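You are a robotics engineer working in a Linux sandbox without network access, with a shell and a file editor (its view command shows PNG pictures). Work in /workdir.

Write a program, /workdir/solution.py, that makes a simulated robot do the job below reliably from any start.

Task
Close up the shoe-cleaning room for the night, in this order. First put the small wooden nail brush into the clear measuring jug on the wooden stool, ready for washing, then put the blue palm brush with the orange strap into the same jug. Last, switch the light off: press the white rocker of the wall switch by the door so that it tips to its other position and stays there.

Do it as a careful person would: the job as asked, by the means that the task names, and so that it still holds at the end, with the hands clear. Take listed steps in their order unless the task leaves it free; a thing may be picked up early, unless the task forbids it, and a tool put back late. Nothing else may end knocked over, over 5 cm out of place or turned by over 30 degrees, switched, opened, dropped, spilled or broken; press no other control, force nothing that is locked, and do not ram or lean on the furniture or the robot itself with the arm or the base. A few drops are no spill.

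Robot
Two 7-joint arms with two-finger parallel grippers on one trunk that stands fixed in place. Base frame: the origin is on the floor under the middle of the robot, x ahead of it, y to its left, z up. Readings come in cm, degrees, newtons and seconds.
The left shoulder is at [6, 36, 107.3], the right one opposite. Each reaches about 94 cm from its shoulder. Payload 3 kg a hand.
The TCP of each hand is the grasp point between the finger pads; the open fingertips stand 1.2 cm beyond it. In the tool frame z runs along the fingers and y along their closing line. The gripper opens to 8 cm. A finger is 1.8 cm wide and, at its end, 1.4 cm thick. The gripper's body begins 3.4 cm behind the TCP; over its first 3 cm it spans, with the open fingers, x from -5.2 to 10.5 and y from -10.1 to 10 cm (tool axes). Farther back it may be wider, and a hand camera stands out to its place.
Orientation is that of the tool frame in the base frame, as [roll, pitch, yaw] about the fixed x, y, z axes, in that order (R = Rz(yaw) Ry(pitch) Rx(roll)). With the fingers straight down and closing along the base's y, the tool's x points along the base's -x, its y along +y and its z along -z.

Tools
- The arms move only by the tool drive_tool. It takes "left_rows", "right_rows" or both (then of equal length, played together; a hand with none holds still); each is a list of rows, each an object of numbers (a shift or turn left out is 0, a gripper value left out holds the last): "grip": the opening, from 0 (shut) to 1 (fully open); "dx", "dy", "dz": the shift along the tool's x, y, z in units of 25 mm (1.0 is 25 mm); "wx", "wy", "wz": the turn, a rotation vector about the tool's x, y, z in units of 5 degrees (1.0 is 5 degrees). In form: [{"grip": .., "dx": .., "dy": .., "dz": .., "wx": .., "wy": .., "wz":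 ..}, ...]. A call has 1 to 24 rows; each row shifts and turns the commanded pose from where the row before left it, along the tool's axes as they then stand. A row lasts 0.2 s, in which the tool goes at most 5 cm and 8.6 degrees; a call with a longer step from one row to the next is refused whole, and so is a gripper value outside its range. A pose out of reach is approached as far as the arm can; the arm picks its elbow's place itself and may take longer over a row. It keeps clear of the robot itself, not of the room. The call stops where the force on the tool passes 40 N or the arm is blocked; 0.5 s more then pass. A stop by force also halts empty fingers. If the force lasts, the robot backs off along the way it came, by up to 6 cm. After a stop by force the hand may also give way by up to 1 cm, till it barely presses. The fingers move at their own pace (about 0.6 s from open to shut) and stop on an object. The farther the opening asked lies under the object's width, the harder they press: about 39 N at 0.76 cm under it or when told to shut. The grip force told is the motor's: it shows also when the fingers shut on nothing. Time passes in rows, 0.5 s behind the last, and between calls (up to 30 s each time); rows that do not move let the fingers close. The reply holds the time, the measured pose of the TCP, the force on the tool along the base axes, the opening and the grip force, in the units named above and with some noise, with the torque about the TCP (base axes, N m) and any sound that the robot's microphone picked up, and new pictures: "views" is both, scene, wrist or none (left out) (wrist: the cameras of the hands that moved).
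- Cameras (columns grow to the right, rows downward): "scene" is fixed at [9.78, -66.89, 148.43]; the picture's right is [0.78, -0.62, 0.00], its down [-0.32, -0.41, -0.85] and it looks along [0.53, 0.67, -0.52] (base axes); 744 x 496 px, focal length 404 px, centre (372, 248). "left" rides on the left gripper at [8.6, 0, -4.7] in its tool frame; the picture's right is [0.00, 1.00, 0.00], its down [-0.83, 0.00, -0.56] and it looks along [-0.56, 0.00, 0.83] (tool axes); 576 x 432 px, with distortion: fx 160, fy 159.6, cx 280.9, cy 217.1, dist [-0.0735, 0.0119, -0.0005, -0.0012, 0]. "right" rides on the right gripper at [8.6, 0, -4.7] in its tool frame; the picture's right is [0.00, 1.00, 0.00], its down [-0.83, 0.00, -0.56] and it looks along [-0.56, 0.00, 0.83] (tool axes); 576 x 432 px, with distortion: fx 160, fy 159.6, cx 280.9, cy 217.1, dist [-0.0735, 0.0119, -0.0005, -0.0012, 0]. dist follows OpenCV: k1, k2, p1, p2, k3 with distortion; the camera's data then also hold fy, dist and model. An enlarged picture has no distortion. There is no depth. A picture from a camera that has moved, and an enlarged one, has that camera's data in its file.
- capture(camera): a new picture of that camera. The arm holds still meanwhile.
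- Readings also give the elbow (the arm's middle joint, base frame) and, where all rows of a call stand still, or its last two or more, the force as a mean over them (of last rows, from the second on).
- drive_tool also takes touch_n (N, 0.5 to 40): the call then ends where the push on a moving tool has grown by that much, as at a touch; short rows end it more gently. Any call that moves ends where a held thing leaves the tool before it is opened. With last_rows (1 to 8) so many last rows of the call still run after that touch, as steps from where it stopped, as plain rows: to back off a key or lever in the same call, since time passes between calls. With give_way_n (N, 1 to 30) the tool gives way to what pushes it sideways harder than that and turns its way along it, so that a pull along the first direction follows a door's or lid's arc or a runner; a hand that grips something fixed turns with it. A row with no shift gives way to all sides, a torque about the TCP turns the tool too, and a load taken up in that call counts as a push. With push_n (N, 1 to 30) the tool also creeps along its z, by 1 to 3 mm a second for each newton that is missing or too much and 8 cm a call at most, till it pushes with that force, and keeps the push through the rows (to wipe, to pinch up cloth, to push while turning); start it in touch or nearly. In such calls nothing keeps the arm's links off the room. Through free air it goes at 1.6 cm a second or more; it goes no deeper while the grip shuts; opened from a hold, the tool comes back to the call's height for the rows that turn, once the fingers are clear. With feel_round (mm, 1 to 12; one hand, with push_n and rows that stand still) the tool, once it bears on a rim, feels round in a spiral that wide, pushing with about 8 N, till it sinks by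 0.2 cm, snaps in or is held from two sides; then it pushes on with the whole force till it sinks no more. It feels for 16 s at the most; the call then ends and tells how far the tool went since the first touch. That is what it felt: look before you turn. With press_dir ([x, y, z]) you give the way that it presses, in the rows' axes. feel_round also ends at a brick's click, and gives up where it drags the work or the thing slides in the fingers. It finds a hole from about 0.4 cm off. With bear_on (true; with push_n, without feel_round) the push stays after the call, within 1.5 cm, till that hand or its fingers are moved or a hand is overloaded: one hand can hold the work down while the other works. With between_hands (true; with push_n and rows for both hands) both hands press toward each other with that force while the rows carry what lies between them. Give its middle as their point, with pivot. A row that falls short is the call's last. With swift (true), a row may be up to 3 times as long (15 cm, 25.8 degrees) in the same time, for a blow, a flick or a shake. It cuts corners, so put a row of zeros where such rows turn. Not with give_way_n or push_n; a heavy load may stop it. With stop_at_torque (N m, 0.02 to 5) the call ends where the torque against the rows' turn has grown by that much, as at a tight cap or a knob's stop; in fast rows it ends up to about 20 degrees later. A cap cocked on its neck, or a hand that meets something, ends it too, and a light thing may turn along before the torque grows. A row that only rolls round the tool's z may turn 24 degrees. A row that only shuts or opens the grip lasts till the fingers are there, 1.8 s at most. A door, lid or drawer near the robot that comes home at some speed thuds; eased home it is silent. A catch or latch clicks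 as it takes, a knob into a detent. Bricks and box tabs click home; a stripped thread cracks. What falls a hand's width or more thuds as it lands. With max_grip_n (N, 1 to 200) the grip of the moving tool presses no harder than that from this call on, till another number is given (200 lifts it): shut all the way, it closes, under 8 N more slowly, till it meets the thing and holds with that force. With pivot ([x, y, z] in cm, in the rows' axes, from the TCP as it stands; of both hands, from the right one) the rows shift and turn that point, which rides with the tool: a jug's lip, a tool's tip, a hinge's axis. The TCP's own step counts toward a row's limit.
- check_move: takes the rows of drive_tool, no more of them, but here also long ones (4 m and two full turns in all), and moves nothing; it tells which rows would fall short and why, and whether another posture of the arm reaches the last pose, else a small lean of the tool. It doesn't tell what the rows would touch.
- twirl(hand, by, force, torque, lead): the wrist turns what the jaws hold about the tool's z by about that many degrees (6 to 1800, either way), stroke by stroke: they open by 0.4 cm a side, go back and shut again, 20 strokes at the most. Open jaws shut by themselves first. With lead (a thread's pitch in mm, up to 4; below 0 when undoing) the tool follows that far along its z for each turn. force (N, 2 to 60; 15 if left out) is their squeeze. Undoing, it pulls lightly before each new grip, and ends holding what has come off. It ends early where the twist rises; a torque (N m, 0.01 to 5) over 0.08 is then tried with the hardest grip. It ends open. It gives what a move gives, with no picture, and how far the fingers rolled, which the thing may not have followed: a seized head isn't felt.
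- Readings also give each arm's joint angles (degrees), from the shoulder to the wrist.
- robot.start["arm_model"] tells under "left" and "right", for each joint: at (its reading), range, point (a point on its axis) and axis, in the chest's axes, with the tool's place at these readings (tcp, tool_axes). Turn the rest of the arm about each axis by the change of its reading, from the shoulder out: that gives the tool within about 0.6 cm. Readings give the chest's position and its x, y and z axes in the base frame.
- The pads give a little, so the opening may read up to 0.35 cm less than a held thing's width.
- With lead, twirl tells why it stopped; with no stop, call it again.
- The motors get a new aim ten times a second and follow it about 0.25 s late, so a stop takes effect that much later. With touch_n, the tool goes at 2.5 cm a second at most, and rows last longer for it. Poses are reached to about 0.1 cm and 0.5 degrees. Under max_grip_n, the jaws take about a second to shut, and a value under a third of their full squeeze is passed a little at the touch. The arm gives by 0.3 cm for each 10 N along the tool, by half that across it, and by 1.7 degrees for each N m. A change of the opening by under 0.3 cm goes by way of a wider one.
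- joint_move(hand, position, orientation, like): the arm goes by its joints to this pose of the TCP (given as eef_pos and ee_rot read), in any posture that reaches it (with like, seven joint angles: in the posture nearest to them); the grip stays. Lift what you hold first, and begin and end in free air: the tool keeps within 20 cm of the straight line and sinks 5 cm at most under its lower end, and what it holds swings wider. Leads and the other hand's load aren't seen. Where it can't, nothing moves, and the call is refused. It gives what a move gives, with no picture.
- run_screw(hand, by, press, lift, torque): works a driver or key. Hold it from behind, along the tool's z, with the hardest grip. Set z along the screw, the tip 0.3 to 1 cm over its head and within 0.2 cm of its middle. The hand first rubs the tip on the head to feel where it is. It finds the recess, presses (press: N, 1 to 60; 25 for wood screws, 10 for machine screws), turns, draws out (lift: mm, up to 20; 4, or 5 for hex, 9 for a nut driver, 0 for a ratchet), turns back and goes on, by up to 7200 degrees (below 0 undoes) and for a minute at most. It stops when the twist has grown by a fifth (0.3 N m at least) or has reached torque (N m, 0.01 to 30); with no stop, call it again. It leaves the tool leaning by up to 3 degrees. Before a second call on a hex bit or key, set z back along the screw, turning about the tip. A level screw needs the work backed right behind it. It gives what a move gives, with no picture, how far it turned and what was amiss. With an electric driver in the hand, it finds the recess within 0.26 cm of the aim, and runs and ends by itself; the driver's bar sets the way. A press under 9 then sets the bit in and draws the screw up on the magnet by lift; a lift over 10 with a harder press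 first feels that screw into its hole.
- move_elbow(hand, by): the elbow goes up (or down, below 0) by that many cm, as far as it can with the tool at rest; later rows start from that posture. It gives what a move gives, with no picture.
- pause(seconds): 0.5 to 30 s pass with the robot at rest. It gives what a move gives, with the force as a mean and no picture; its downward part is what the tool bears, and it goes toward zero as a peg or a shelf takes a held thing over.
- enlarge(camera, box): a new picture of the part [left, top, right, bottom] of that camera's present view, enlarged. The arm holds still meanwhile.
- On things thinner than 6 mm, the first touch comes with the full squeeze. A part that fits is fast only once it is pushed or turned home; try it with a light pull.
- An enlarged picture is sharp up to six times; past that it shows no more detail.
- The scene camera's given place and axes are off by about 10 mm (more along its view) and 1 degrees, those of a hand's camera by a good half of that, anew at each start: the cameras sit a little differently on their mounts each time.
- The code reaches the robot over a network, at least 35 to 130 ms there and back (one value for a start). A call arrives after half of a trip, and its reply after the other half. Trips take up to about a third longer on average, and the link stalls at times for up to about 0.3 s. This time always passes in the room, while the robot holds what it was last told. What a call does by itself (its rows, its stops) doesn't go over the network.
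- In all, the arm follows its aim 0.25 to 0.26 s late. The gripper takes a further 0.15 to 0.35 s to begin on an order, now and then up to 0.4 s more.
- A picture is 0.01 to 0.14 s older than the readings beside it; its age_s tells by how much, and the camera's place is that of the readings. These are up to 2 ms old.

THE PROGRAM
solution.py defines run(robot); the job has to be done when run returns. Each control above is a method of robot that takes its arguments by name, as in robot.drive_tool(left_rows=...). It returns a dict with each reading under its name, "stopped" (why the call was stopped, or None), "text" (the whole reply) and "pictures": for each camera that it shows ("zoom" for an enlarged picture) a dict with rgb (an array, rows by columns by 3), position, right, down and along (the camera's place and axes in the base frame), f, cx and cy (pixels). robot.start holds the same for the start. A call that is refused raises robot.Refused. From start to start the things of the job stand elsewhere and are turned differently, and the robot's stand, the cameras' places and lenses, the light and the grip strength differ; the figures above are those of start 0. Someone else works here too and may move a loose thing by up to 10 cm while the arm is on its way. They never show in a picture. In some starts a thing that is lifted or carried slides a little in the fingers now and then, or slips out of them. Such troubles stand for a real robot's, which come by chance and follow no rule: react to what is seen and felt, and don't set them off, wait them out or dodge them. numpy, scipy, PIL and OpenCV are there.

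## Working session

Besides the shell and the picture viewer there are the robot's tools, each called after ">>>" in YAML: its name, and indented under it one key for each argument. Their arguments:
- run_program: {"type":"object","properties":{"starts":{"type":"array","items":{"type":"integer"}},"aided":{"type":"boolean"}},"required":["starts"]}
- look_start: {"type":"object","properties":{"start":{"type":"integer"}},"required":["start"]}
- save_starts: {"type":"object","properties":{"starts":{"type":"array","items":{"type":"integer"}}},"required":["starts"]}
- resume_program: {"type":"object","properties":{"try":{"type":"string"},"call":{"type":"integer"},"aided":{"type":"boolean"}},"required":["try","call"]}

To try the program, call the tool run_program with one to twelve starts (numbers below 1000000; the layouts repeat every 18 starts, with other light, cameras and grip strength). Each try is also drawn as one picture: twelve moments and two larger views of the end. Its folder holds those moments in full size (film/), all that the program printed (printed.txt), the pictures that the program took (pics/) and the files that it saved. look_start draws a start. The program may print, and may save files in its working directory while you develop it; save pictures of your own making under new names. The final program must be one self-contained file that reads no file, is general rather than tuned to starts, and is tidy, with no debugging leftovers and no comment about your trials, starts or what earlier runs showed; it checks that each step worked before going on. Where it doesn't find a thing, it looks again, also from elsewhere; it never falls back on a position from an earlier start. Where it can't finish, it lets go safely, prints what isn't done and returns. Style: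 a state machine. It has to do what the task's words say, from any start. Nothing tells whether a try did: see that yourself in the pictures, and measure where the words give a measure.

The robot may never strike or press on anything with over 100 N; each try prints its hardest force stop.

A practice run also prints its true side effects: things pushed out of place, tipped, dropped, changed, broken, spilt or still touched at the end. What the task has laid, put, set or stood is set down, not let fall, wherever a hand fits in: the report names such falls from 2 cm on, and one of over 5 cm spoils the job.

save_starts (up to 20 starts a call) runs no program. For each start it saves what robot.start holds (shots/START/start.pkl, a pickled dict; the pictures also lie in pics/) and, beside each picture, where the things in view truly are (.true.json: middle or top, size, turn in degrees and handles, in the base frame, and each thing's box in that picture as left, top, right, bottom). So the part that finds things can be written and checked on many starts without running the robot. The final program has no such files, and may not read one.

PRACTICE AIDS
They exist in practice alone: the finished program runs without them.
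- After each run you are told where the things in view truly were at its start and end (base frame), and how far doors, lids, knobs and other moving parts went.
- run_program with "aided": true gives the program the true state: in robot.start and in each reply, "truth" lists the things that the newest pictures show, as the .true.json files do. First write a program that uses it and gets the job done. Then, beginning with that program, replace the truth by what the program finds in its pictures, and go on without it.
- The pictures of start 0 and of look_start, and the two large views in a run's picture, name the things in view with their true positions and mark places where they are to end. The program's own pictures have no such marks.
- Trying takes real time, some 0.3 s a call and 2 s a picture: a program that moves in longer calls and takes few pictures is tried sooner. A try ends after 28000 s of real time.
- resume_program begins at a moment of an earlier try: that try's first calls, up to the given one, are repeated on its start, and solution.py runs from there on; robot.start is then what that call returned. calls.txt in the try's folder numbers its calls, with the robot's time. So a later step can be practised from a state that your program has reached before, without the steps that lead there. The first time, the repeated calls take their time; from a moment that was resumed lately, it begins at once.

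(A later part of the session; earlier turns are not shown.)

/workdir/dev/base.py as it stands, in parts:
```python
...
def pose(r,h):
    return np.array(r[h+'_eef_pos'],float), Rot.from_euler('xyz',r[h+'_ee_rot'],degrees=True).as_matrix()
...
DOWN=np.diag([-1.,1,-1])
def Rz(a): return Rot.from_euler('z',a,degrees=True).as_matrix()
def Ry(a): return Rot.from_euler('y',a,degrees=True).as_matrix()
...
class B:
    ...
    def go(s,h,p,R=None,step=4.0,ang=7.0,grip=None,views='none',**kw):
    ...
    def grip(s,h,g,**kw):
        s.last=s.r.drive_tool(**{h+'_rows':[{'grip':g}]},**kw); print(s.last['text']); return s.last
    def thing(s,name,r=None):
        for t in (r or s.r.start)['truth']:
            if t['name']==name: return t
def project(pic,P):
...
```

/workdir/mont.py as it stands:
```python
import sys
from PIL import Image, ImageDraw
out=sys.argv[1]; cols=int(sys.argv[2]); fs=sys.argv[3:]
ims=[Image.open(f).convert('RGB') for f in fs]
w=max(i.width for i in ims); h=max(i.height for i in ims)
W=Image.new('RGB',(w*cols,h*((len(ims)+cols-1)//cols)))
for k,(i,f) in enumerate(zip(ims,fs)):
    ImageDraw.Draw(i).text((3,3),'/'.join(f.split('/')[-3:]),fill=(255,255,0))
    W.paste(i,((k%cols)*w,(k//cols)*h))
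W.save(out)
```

View /workdir/pics/m.png

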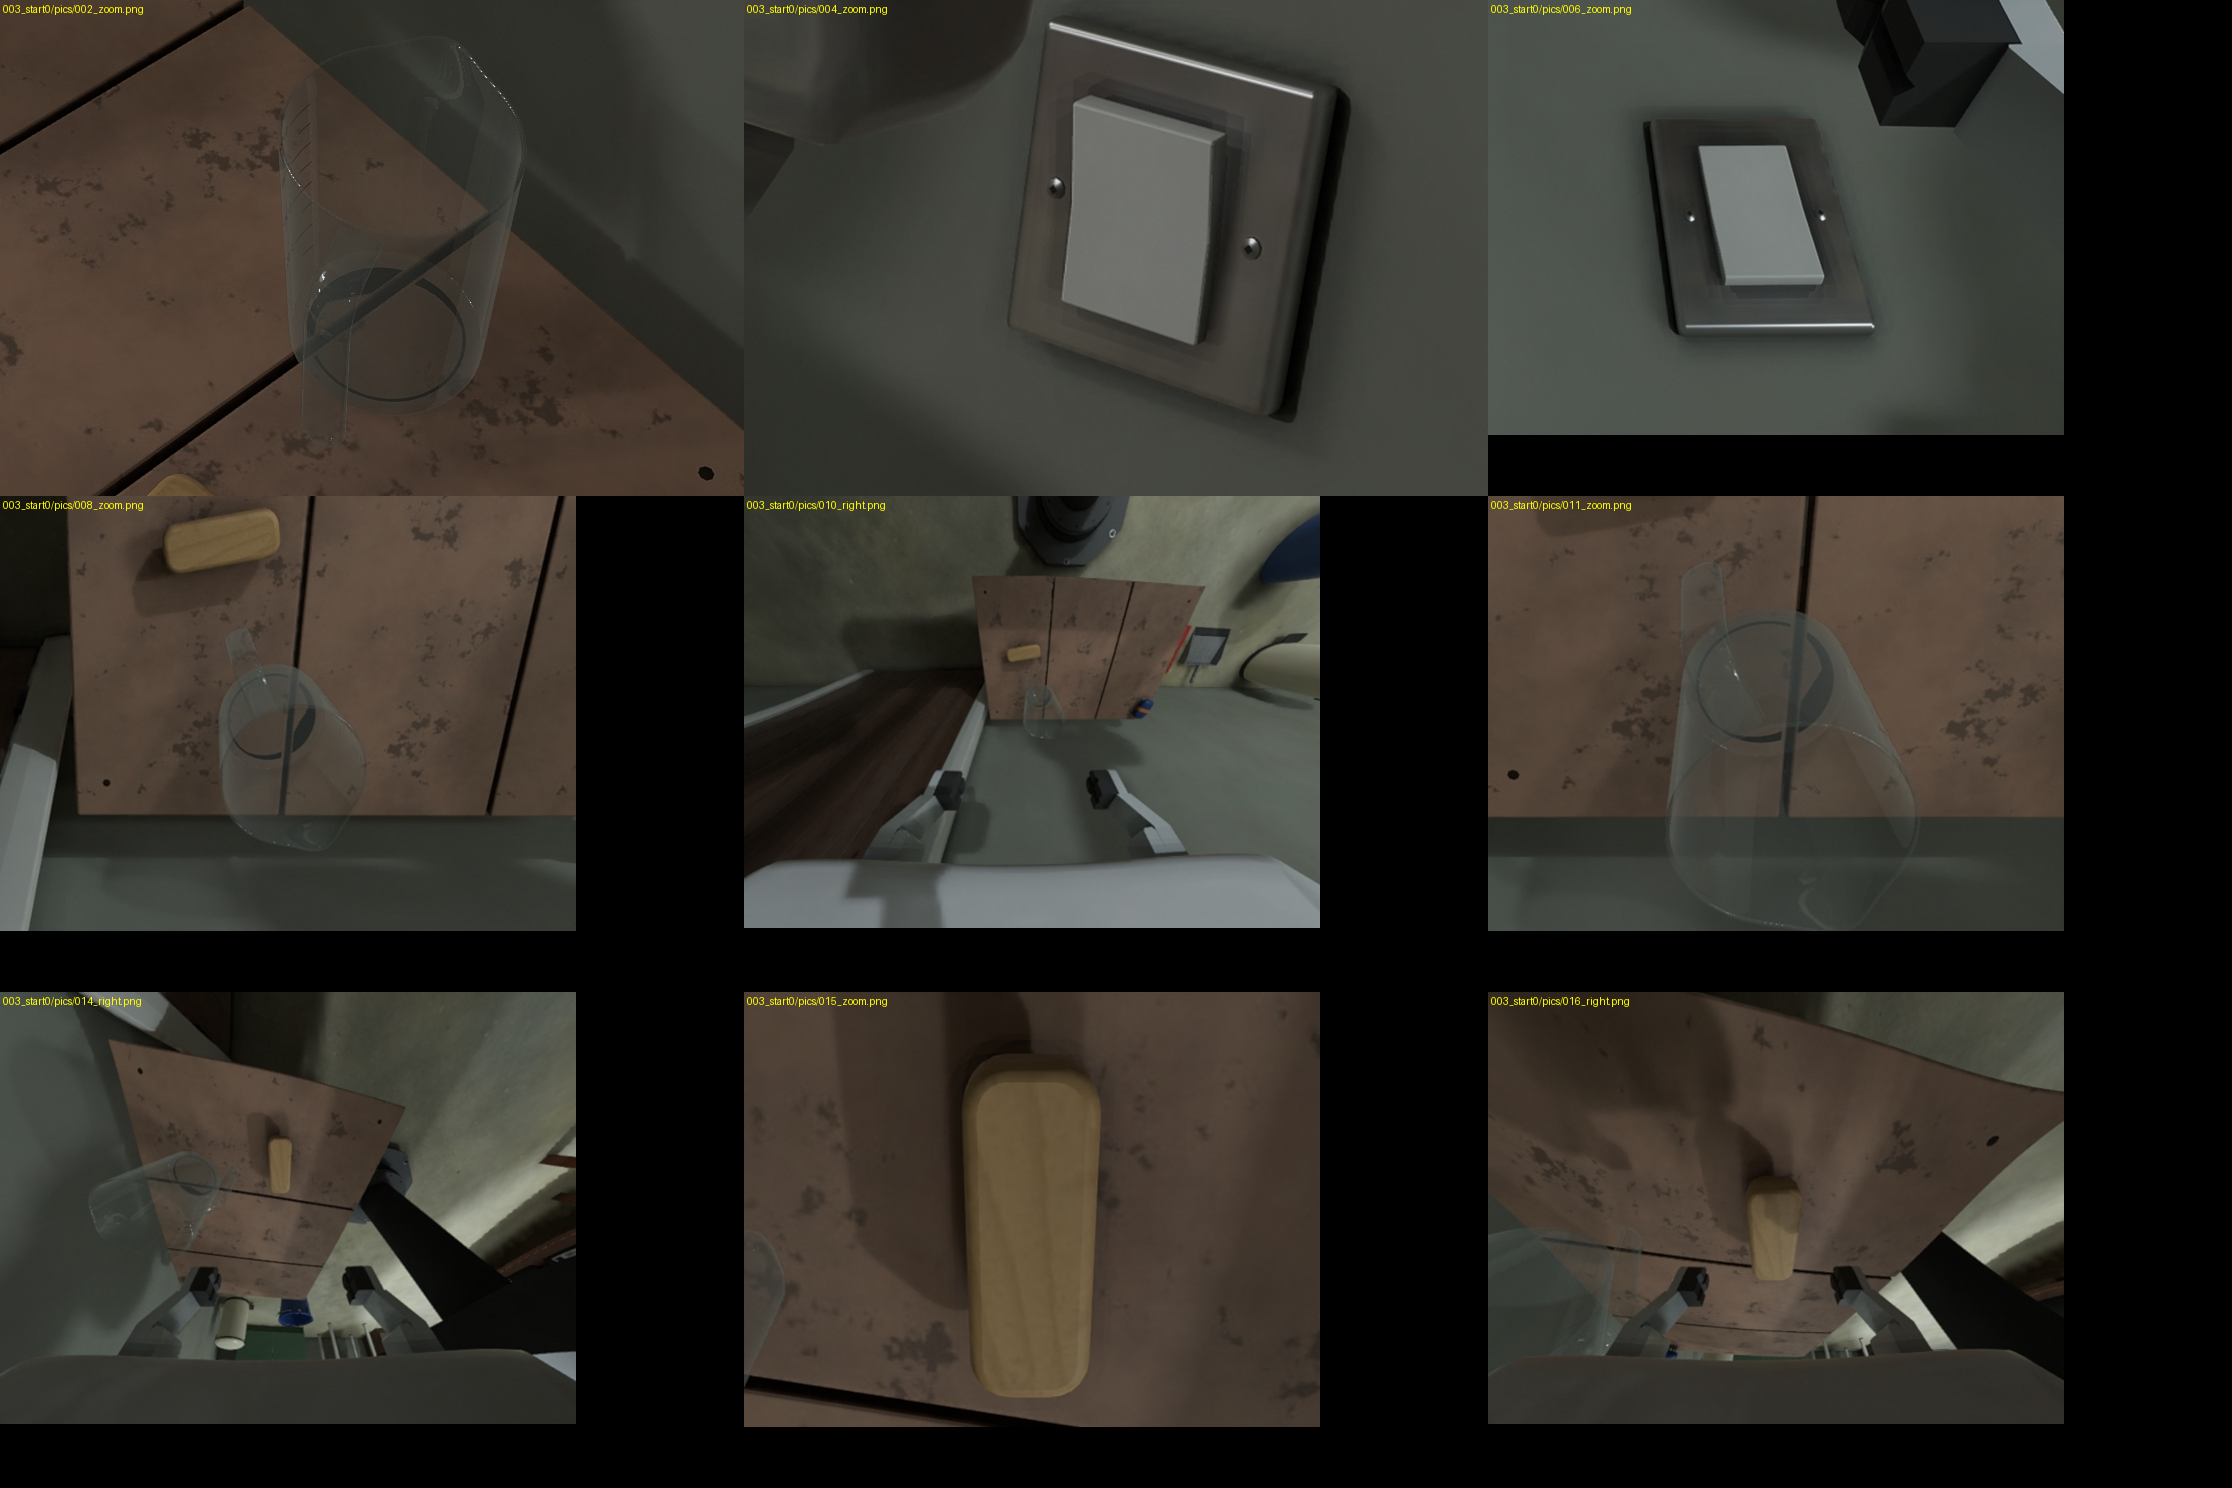

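View /workdir/pics/m2.png

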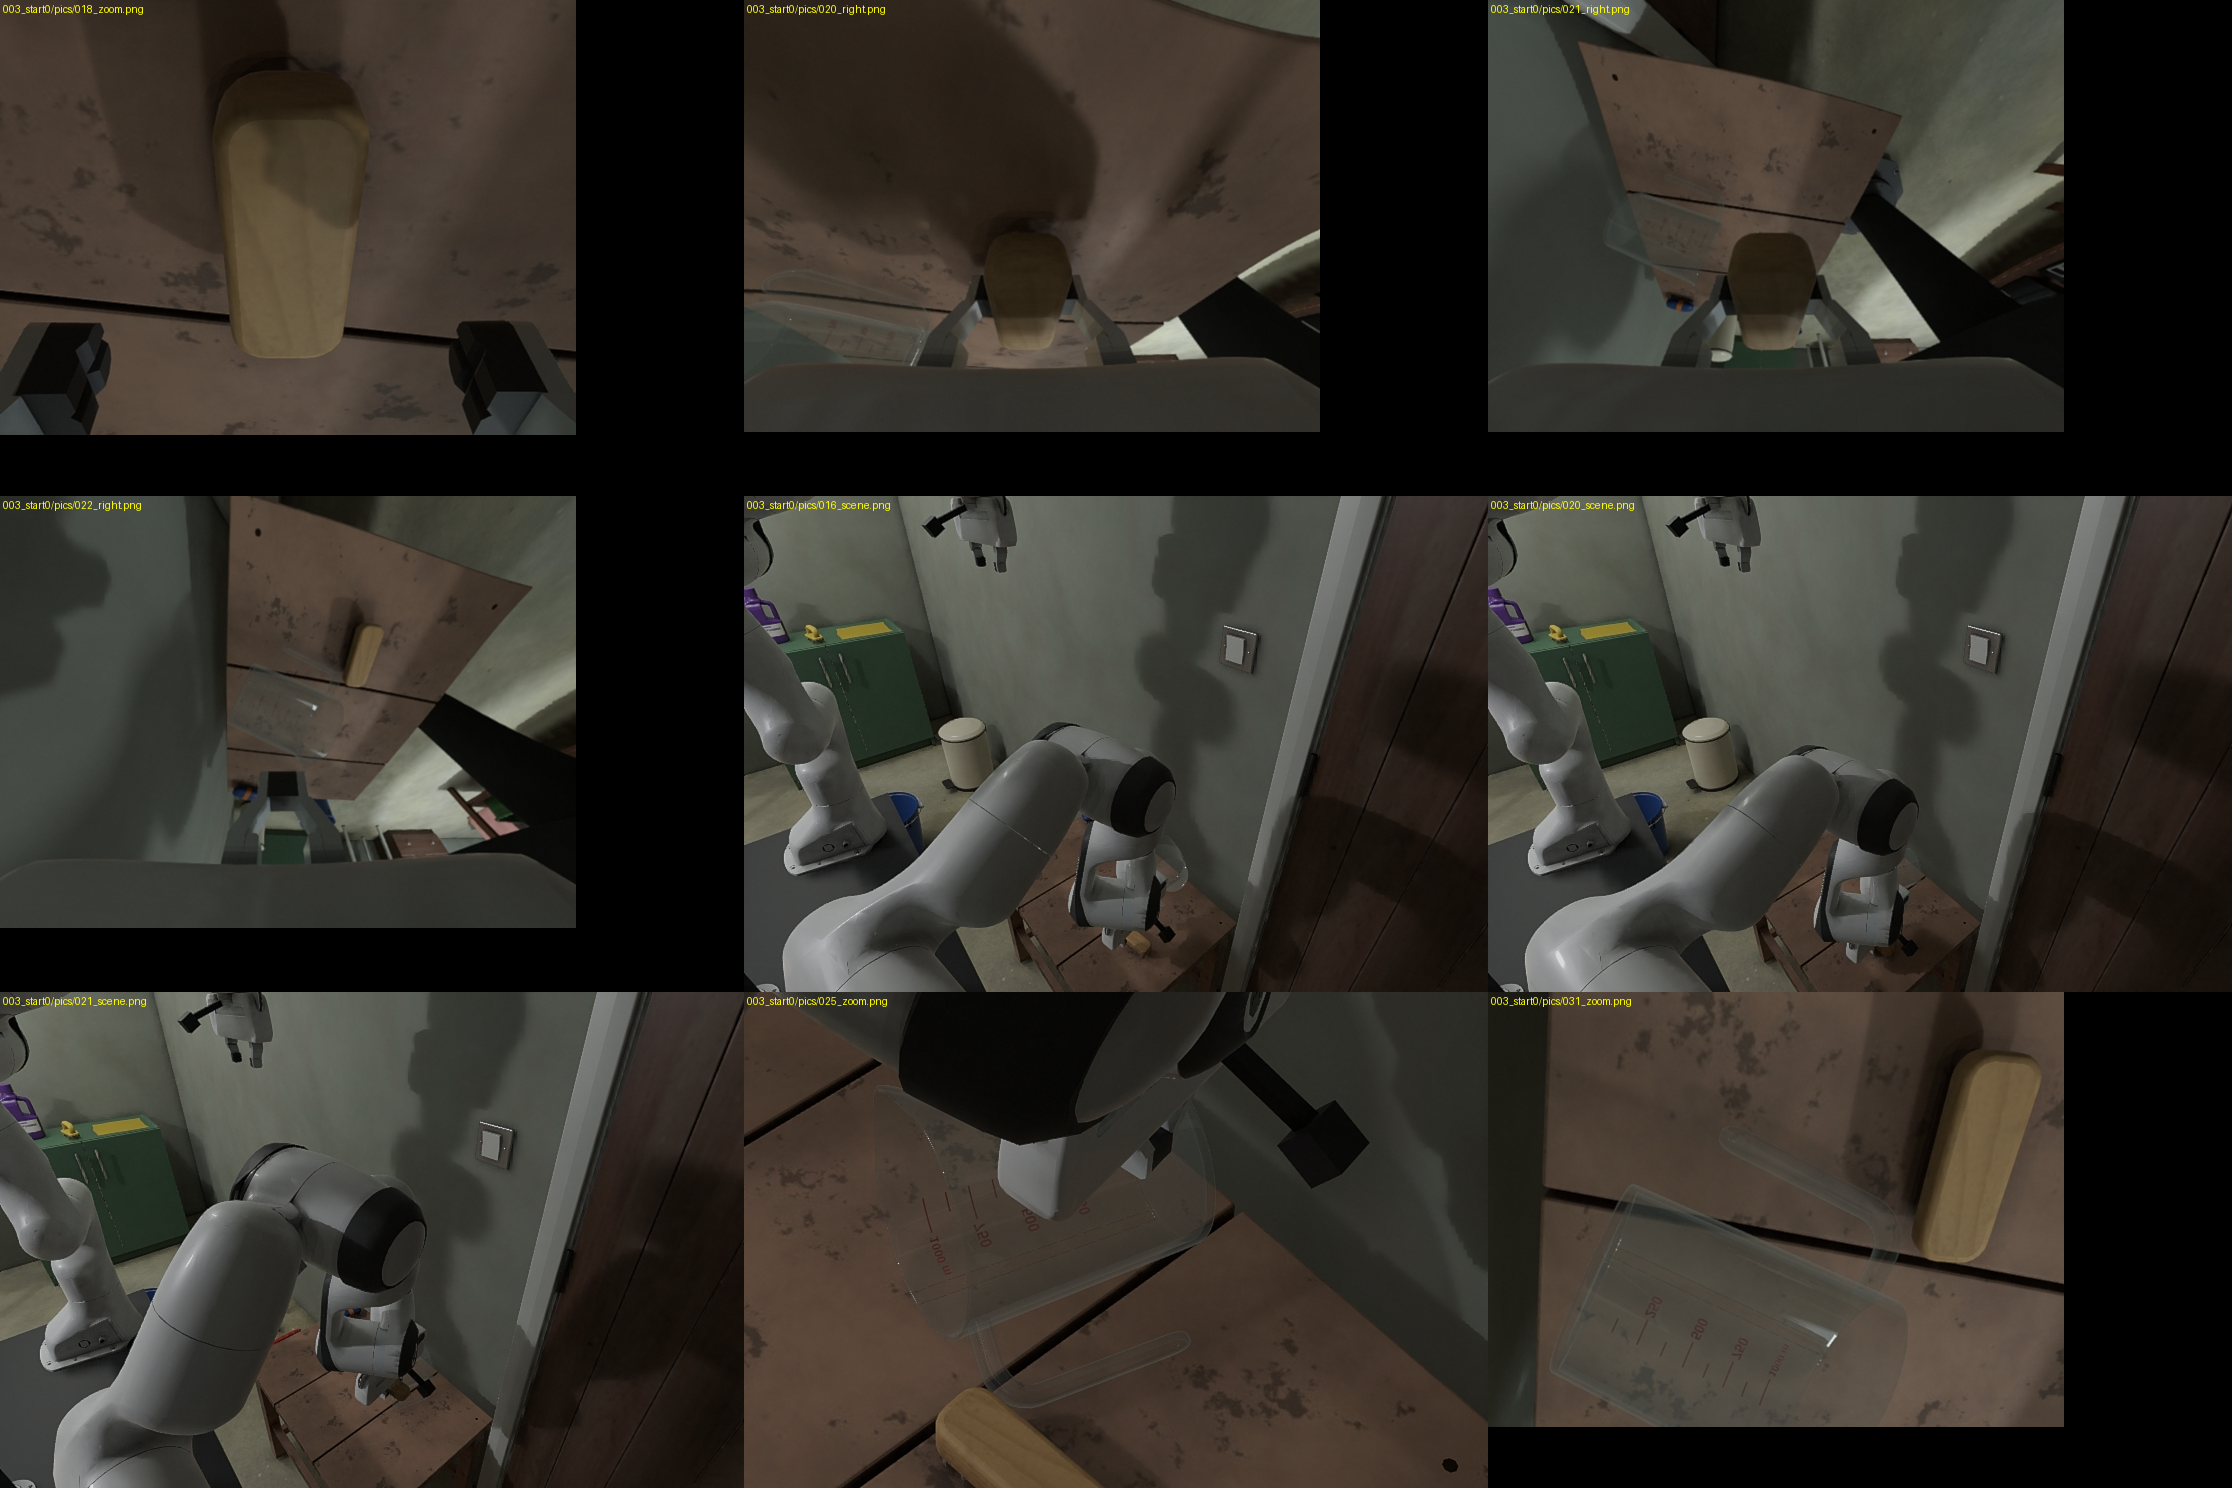

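```bash
cd /workdir; cat >> dev/base.py <<'E'
def zoom(robot,cam,P,half):
    pic=robot.capture(camera=cam)['pictures'][cam]
    u,v=project(pic,P); H,W=pic['rgb'].shape[:2]
    u=np.clip(u,half,W-half); v=np.clip(v,half*H/W,H-half*H/W)
    return robot.enlarge(camera=cam,box=[int(u-half),int(v-half*H/W),int(u+half),int(v+half*H/W)])
E
cat > dev/e2.py <<'E'
def run(robot):
    b=B(robot)
    jug=b.thing('measuring jug'); nb=b.thing('nail brush'); pb=b.thing('blue palm brush'); sw=b.thing('light switch rocker')
    J=np.array(jug['centre'][:2])-2.65*np.array([np.cos(np.radians(jug['yaw'])),np.sin(np.radians(jug['yaw']))])
    for h,t in (('right',nb),('left',pb)):
        p0,R0=pose(b.last,h)
        b.go(h,[50,p0[1],95],DOWN@Ry(0))
        c=np.array(t['centre'])
        R=Rz((t['yaw']+90)%180-90)@DOWN
        b.go(h,c+[0,0,22],R)
        r=zoom(robot,h,c,48); print(r['truth'])
        b.go(h,c+[0,0,.8],R)
        zoom(robot,h,c,100)
        b.grip(h,0)
        b.go(h,c+[0,0,20],R,views='both')
        b.go(h,[*J,72],DOWN,views='both')
        r=zoom(robot,h,[*J,60],130);print(r['truth'])
        b.go(h,[*J,63.5],DOWN,views='both',touch_n=3)
        zoom(robot,'scene',jug['centre'],60)
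        b.grip(h,(b.last[h+'_width']+.7)/8,views='both')
        r=zoom(robot,'scene',jug['centre'],60);print(r['truth'])
        b.go(h,[*J,80],DOWN,views='both')
        zoom(robot,h,jug['centre'],70)
        b.go(h,[50,p0[1],95],DOWN)
        b.go(h,p0,DOWN)
E
cat dev/base.py dev/e2.py > solution.py
```

```text
(no output)
```

>>> run_program:
  starts: [16]
  aided: true

```text
start 16: the program ran to its end; ended at 53 s after 46 calls; force stops 0; side effects: none; picture: runs/004_start16/film.png
truly, at the start (base frame, cm): nail brush middle [53.0, -17.5, 51.7], turned -89.0 degrees; measuring jug middle [69.7, 3.7, 57.2], turned -96.0 degrees; blue palm brush middle [43.1, 10.1, 51.4], turned 129.0 degrees; light switch rocker middle [83.6, -15.0, 119.3], turned to 7.0 degrees (shut -7.0, open 7.0)
truly, at the end (base frame, cm): nail brush middle [69.9, 5.6, 52.1], turned 6.0 degrees; measuring jug middle [69.8, 3.8, 57.2], turned -96.0 degrees; blue palm brush middle [69.9, 6.4, 55.2], turned 179.0 degrees; light switch rocker middle [83.6, -15.0, 119.3], turned to 7.0 degrees (shut -7.0, open 7.0)
truly, parts that move: light switch rocker turns from -7 (shut) to 7 (open) degrees: 7 at the start, 7 to 7 on the way, 7 at the end
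0, 'foot_top_z': [69.9, 72.8]}, {'name': 'light switch rocker', 'centre': [83.6, -15.0, 119.3], 'handles': [[83.6, -15.0, 117.3]], 'moves': 'turns', 'axis': [0.0, -1.0, 0.0], 'pivot': [83.7, -15.0, 119.3], 'now': 7.0, 'shut_open': [-7.0, 7.0]}, {'name': 'brown wooden stool', 'centre': [52.6, -2.2, 25.0], 'size': [61.5, 44.0, 50.0], 'yaw': 90.0, 'tilt': 0, 'foot_top_z': [0.0, 50.0]}]
left t 44.5 at [70.06  6.41 63.52] err [0.08 0.07 0.02] 0.14 [25.1, 69.8, -0.3, 74.2, 0.6, 35.9, 24.3] [-0.1, 0.2, -0.2] 4.8
t: 45.9
left_eef_pos: [70.05, 6.4, 63.54]
left_ee_rot: [-179.9, 0.0, 179.9]
left_wrist_force: [-0.4, 0.9, 0.0]
left_mean force: [-0.04, -0.01, 0.03]
left_wrist_torque: [0.01, 0.03, -0.01]
left_width: 5.51
left_grip_force: 0.0
left_joint angles: [25.1, 69.8, -0.4, 74.2, 0.6, 35.9, 24.3]
left_elbow: [35.62, 22.39, 110.71]
right_eef_pos: [44.31, -19.77, 133.21]
right_ee_rot: [-179.8, 0.0, 179.9]
right_wrist_force: [-0.2, -0.5, 0.5]
right_mean force: [0.09, 0.11, 0.07]
right_wrist_torque: [0.02, 0.06, 0.02]
right_width: 4.26
right_grip_force: 0.0
right_joint angles: [11.3, -21.6, 8.7, 102.2, 3.1, 99.2, 19.9]
right_elbow: [1.91, -35.71, 139.75]
left joints allow a turn about the tool's z of: [260.0, -110.0]
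chest position: [-0.01, 0.0, 107.31]
chest axes: [[1.0, 0.0, 0.0], [0.0, 1.0, 0.0], [0.0, 0.0, 1.0]]
[{'name': 'nail brush', 'centre': [69.9, 5.6, 52.1], 'size': [9.5, 3.6, 3.4], 'yaw': 6.0, 'tilt': 0, 'foot_top_z': [50.4, 53.8]}, {'name': 'measuring jug', 'centre': [69.8, 3.8, 57.2], 'size': [17.3, 12.0, 14.5], 'yaw': -96.0, 'tilt': 0, 'foot_top_z': [50.0, 64.5], 'handles': [[68.9, -4.2, 58.0]]}, {'name': 'blue palm brush', 'centre': [69.9, 6.4, 55.2], 'size': [8.2, 5.0, 2.9], 'yaw': 179.0, 'tilt': 0, 'foot_top_z': [53.8, 56.7]}, {'name': 'light switch rocker', 'centre': [83.6, -15.0, 119.3], 'handles': [[83.6, -15.0, 117.3]], 'moves': 'turns', 'axis': [0.0, -1.0, 0.0], 'pivot': [83.7, -15.0, 119.3], 'now': 7.0, 'shut_open': [-7.0, 7.0]}, {'name': 'brown wooden stool', 'centre': [52.6, -2.2, 25.0], 'size': [61.5, 44.0, 50.0], 'yaw': 90.0, 'tilt': 0, 'foot_top_z': [0.0, 50.0]}]
left t 47.6 at [69.84  6.16 80.  ] err [-0.14 -0.18  0.  ] 0.2 [25.4, 47.7, -0.4, 88.0, 0.5, 44.2, 24.6] [-0.8, -0.4, -1.6] 5.51
left t 49.8 at [49.93 13.63 94.95] err [-0.07 -0.13 -0.05] 0.46 [26.8, 0.8, 0.2, 137.4, 0.0, 41.6, 27.4] [0.0, 0.6, 0.0] 5.51
left t 52.9 at [ 46.82  13.46 138.8 ] err [ 0.28 -0.3  -0.03] 0.47 [28.3, -7.4, 0.6, 79.1, 0.0, 108.7, 28.6] [0.3, -0.5, 0.5] 5.51
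```

```bash
cd /workdir; P=runs/004_start16/pics; ls $P/*.png | tr '\n' ' ' | sed "s#$P/##g"; grep -E "^(left|right) t|STOP|sound|heard" runs/004_start16/printed.txt; python3 mont.py pics/m.png 3 $(ls $P/*zoom.png | head -12)
```

```text
000_left.png 000_right.png 000_scene.png 004_right.png 005_zoom.png 007_right.png 008_zoom.png 010_right.png 010_scene.png 011_right.png 011_scene.png 012_right.png 013_zoom.png 014_right.png 014_scene.png 015_scene.png 016_zoom.png 017_right.png 017_scene.png 018_scene.png 019_zoom.png 020_right.png 020_scene.png 021_right.png 022_zoom.png 028_left.png 030_zoom.png 032_left.png 033_zoom.png 035_left.png 035_scene.png 036_left.png 036_scene.png 037_left.png 038_zoom.png 039_left.png 039_scene.png 040_scene.png 041_zoom.png 042_left.png 042_scene.png 043_scene.png 044_zoom.png 045_left.png 045_scene.png 046_left.png 047_zoom.png right t 2.6 at [ 49.93 -19.97  95.02] err [-0.07 -0.05  0.02] 0.1 [10.0, -3.0, 10.0, 142.0, 0.8, 41.1, 19.4] [0.1, -0.4, 0.3] 8.0
right t 5.9 at [ 53.15 -17.39  73.69] err [ 0.15  0.11 -0.01] 0.24 [26.7, 32.9, -3.9, 132.3, 7.9, 14.7, 104.9] [0.4, 0.1, -0.5] 8.0
right t 7.9 at [ 52.97 -17.64  52.52] err [-0.03 -0.14  0.02] 0.17 [25.0, 68.3, -0.6, 109.8, 17.9, 1.9, 95.8] [0.7, -0.9, 0.6] 8.0
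right t 11.2 at [ 53.03 -17.52  71.6 ] err [ 0.03 -0.02 -0.1 ] 0.1 [31.6, 36.6, -7.2, 130.7, 18.6, 13.6, 96.6] [-0.2, -0.1, -0.6] 3.58
right t 14.4 at [70.02  6.39 72.16] err [0.04 0.05 0.16] 0.24 [29.3, 71.4, 7.3, 56.2, -8.6, 53.0, 36.9] [0.4, -0.1, -1.2] 3.58
right t 18.7 at [69.89  6.46 63.46] err [-0.09  0.12 -0.04] 0.46 [30.9, 88.7, 6.5, 37.3, -8.2, 54.0, 36.1] [0.6, -0.9, 0.2] 3.58
right t 21.8 at [70.1   6.28 79.9 ] err [ 0.12 -0.06 -0.1 ] 0.32 [28.8, 61.2, 7.3, 63.3, -7.7, 56.0, 36.4] [0.3, 1.1, -0.6] 4.26
right t 24.7 at [ 49.96 -19.87  95.06] err [-0.04  0.05  0.06] 0.32 [10.8, -3.0, 9.3, 141.9, 1.1, 41.0, 19.3] [-0.4, -0.5, -0.1] 4.26
right t 27.3 at [ 44.33 -19.76 133.19] err [ 0.08  0.16 -0.08] 0.25 [11.3, -21.7, 8.7, 102.3, 3.1, 99.0, 19.9] [-0.7, 0.2, 0.1] 4.26
left t 30.1 at [49.81 13.82 95.12] err [-0.19  0.06  0.12] 0.1 [21.2, 0.5, 5.7, 137.5, -0.1, 42.1, 26.9] [0.0, -0.1, 1.1] 8.01
left t 32.2 at [43.22 10.05 73.29] err [ 0.12 -0.05 -0.11] 0.3 [26.4, 29.8, 5.2, 141.4, -17.8, 9.5, -2.6] [-0.4, -0.1, 0.2] 8.01
left t 34.2 at [43.23  9.96 52.17] err [ 0.13 -0.14 -0.03] 0.14 [33.4, 67.4, -1.7, 117.9, -17.8, -5.6, -0.4] [0.3, -0.3, 0.5] 8.01
left t 38.0 at [43.24 10.18 71.43] err [0.14 0.08 0.03] 0.17 [27.1, 33.1, 4.1, 140.3, -18.3, 7.0, -2.3] [0.8, 0.7, -0.7] 4.83
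left t 40.4 at [69.84  6.26 72.02] err [-0.14 -0.08  0.02] 0.14 [25.3, 57.3, -0.4, 83.7, 0.7, 38.9, 24.5] [1.1, 0.5, -0.7] 4.8
left t 44.5 at [70.06  6.41 63.52] err [0.08 0.07 0.02] 0.14 [25.1, 69.8, -0.3, 74.2, 0.6, 35.9, 24.3] [-0.1, 0.2, -0.2] 4.8
left t 47.6 at [69.84  6.16 80.  ] err [-0.14 -0.18  0.  ] 0.2 [25.4, 47.7, -0.4, 88.0, 0.5, 44.2, 24.6] [-0.8, -0.4, -1.6] 5.51
left t 49.8 at [49.93 13.63 94.95] err [-0.07 -0.13 -0.05] 0.46 [26.8, 0.8, 0.2, 137.4, 0.0, 41.6, 27.4] [0.0, 0.6, 0.0] 5.51
left t 52.9 at [ 46.82  13.46 138.8 ] err [ 0.28 -0.3  -0.03] 0.47 [28.3, -7.4, 0.6, 79.1, 0.0, 108.7, 28.6] [0.3, -0.5, 0.5] 5.51
```

View /workdir/pics/m.png

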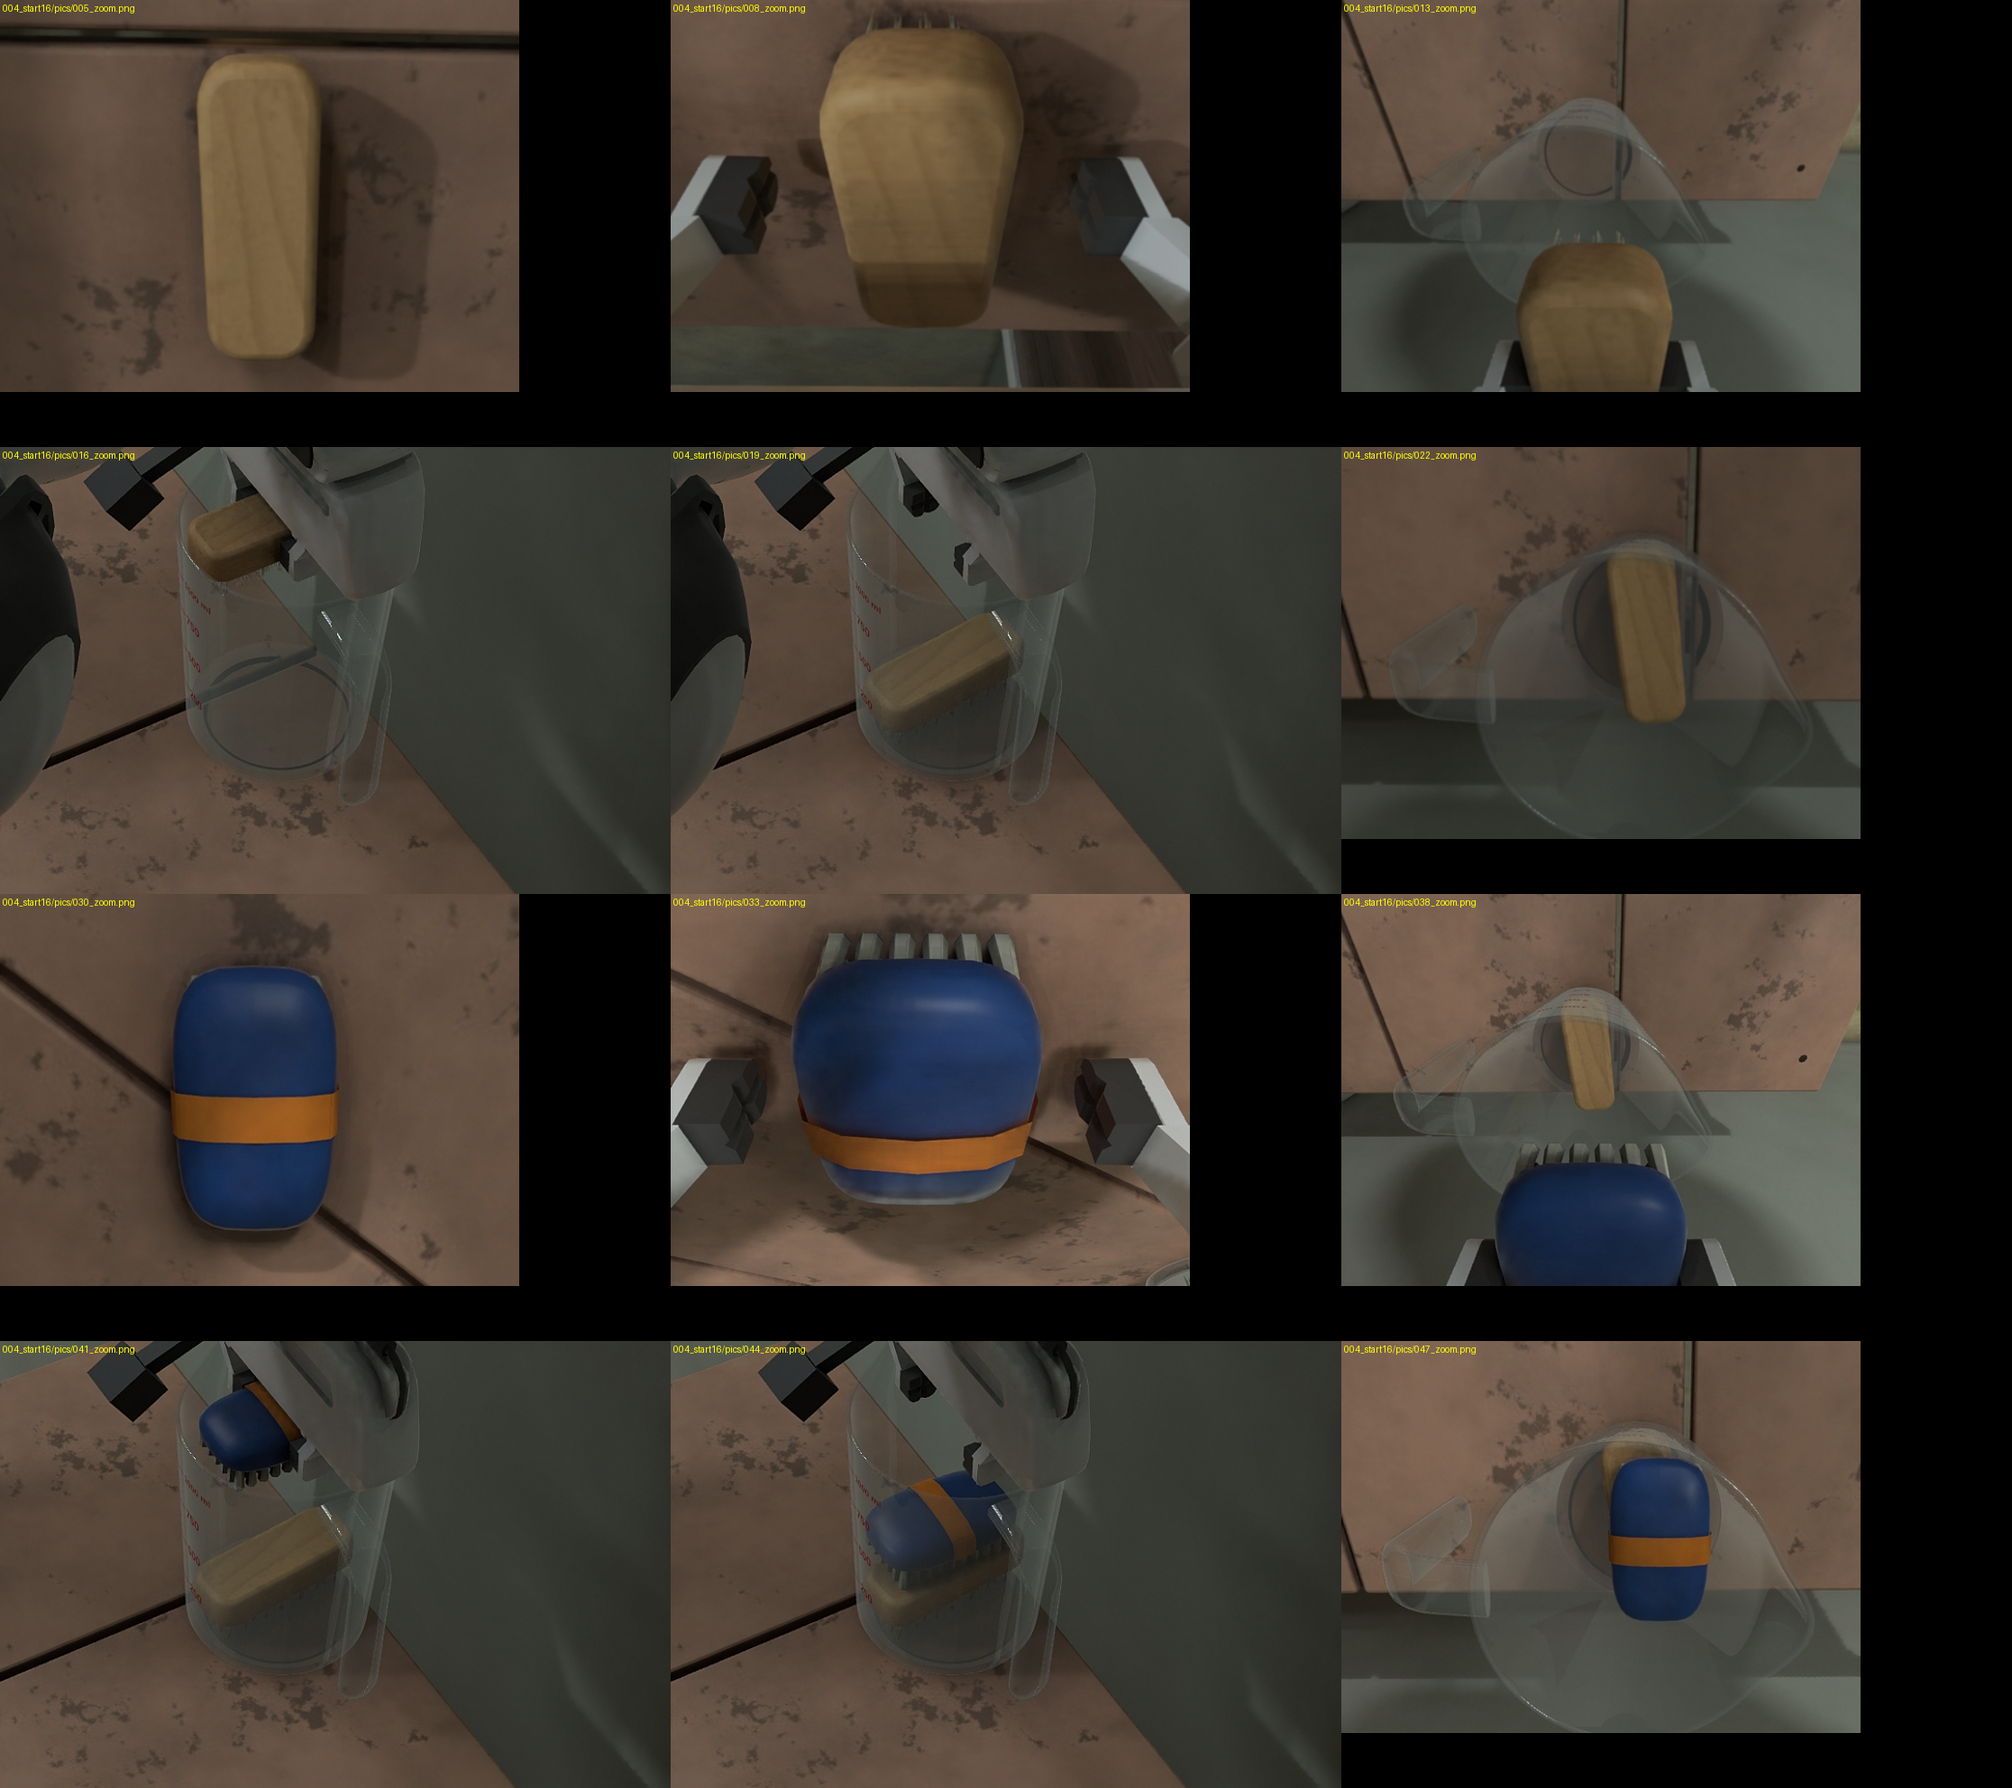

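```bash
cd /workdir; cat > dev/e3.py <<'E'
def run(robot):
    b=B(robot)
    sw=np.array(b.thing('light switch rocker')['centre'])
    h='right'
    FW=Ry(-90)@DOWN
    print(FW)
    b.go(h,sw+[-25,0,3],FW,grip=0)
    zoom(robot,h,sw,48)
    zoom(robot,'scene',sw,40)
    b.go(h,sw+[-6,0,-1.9],FW,views='both')
    zoom(robot,h,sw,90)
    r=robot.check_move(right_rows=[dict(dz=1.0)]); print(r)
    r=robot.check_move(right_rows=[dict(dz=1.0),dict(dz=30.0),dict(dz=-30.,wz=50.)]); print(r)
    b.go(h,sw+[-3.2,0,1.9],FW)
    b.go(h,sw+[-.5,0,1.9],FW,step=.12,touch_n=1.5); print(b.last['text'])
    b.go(h,sw+[-3.2,0,1.9],FW)
    b.go(h,sw+[-3.2,0,-1.9],FW)
    for k in range(16):
        b.last=robot.drive_tool(right_rows=[dict(dz=.06),{},{},{}]); print(b.last['right_eef_pos'],b.last.get('right_mean force'),[ (k,v) for k,v in b.last.items() if not k.startswith(('left','right','chest','text','truth','pictures'))])
        if abs(b.last['right_mean force'][0])>12: break
    print(b.last['text'])
    b.go(h,sw+[-6,0,-1.9],FW,views='both')
    zoom(robot,h,sw,90)
    zoom(robot,'scene',sw,40)
    b.go(h,sw+[-25,0,3],FW,views='both')
    zoom(robot,h,sw,48)
E
cat dev/base.py dev/e3.py > solution.py
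```

```text
(no output)
```

>>> run_program:
  starts: [16]
  aided: true

```text
start 16: the program ran to its end; ended at 39 s after 38 calls; force stops 0; side effects: none; picture: runs/005_start16/film.png
truly, at the start (base frame, cm): nail brush middle [53.0, -17.5, 51.7], turned -89.0 degrees; measuring jug middle [69.7, 3.7, 57.2], turned -96.0 degrees; blue palm brush middle [43.1, 10.1, 51.4], turned 129.0 degrees; light switch rocker middle [83.6, -15.0, 119.3], turned to 7.0 degrees (shut -7.0, open 7.0)
truly, at the end (base frame, cm): nail brush middle [53.0, -17.5, 51.7], turned -89.0 degrees; measuring jug middle [69.7, 3.7, 57.2], turned -96.0 degrees; blue palm brush middle [43.1, 10.1, 51.4], turned 129.0 degrees; light switch rocker middle [83.6, -15.0, 119.3], turned to 7.0 degrees (shut -7.0, open 7.0)
truly, parts that move: light switch rocker turns from -7 (shut) to 7 (open) degrees: 7 at the start, -7 to 7 on the way, 7 at the end

right t 13.4 at [ 80.43 -14.86 117.43] err [0.03 0.14 0.03] 0.41 [-102.4, -90.5, 82.6, 90.3, 152.1, 14.5, -60.7] [-0.3, 0.4, -0.7] 0.01
[80.56, -14.92, 117.41] [-0.19, -0.12, -0.02] [('stopped', None), ('t', 14.8)]
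[80.71, -14.89, 117.42] [-0.12, 0.02, 0.09] [('stopped', None), ('t', 16.2)]
[80.82, -14.95, 117.4] [0.02, 0.16, 0.03] [('stopped', None), ('t', 17.6)]
[80.95, -14.9, 117.4] [-0.07, 0.07, -0.09] [('stopped', None), ('t', 18.9)]
[81.08, -14.98, 117.43] [-0.11, 0.09, 0.09] [('stopped', None), ('t', 20.3)]
[81.22, -14.91, 117.4] [-0.05, 0.08, 0.16] [('stopped', None), ('t', 21.7)]
[81.43, -14.94, 117.42] [-0.26, -0.21, 0.11] [('stopped', None), ('t', 23.1)]
[81.62, -14.91, 117.41] [-0.02, -0.16, -0.2] [('stopped', None), ('t', 24.4)]
[81.68, -14.98, 117.42] [-0.06, 0.11, -0.09] [('stopped', None), ('t', 25.8)]
[81.86, -14.92, 117.41] [-0.72, 0.62, -0.2] [('stopped', None), ('t', 27.2)]
[81.99, -14.92, 117.4] [-0.26, 0.21, 0.15] [('stopped', None), ('t', 28.6)]
[82.22, -14.93, 117.4] [-0.02, -0.07, -0.21] [('stopped', None), ('t', 30.0), ('heard', 'click')]
[82.26, -14.93, 117.41] [-3.01, -0.78, -0.56] [('stopped', None), ('t', 31.3)]
[82.25, -14.93, 117.41] [-6.84, -0.37, -1.6] [('stopped', None), ('t', 32.7)]
[82.25, -14.93, 117.41] [-9.18, 0.32, -1.96] [('stopped', None), ('t', 34.1)]
[82.25, -14.93, 117.41] [-12.99, -0.64, -3.32] [('stopped', None), ('t', 35.5)]
t: 35.5
left_eef_pos: [46.47, 13.75, 138.85]
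left_ee_rot: [180.0, 0.0, 180.0]
left_wrist_force: [0.4, -1.6, 0.1]
left_mean force: [-0.12, 0.08, -0.3]
left_wrist_torque: [0.0, -0.01, 0.03]
left_width: 8.01
left_grip_force: 0.0
left_joint angles: [23.3, -8.5, 4.7, 80.4, 0.7, 108.1, 28.2]
left_elbow: [8.7, 34.05, 139.84]
right_eef_pos: [82.25, -14.93, 117.41]
right_ee_rot: [72.9, 89.6, 72.9]
right_wrist_force: [-13.3, -0.1, -2.2]
right_mean force: [-12.99, -0.64, -3.32]
right_wrist_torque: [0.01, -0.12, 0.0]
right_width: 0.01
right_grip_force: 25.0
right_joint angles: [-106.0, -89.7, 83.3, 85.4, 150.3, 13.0, -59.0]
right_elbow: [22.57, -7.97, 108.39]
right joints allow a turn about the tool's z of: [210.0, -160.0]
chest position: [-0.05, 0.0, 107.31]
chest axes: [[1.0, 0.0, 0.0004], [0.0, 1.0, 0.0], [-0.0004, 0.0, 1.0]]
right t 36.5 at [ 78.12 -15.09 117.39] err [ 0.52 -0.09 -0.01] 0.2 [-97.9, -90.0, 82.7, 96.4, 152.3, 16.1, -62.3] [0.0, -0.1, 0.3] 0.01
right t 38.6 at [ 58.5  -15.02 122.35] err [-0.1  -0.02  0.05] 0.22 [-63.4, -84.7, 76.0, 131.0, 142.9, 17.3, -65.3] [0.4, -0.9, 1.6] 0.01
```

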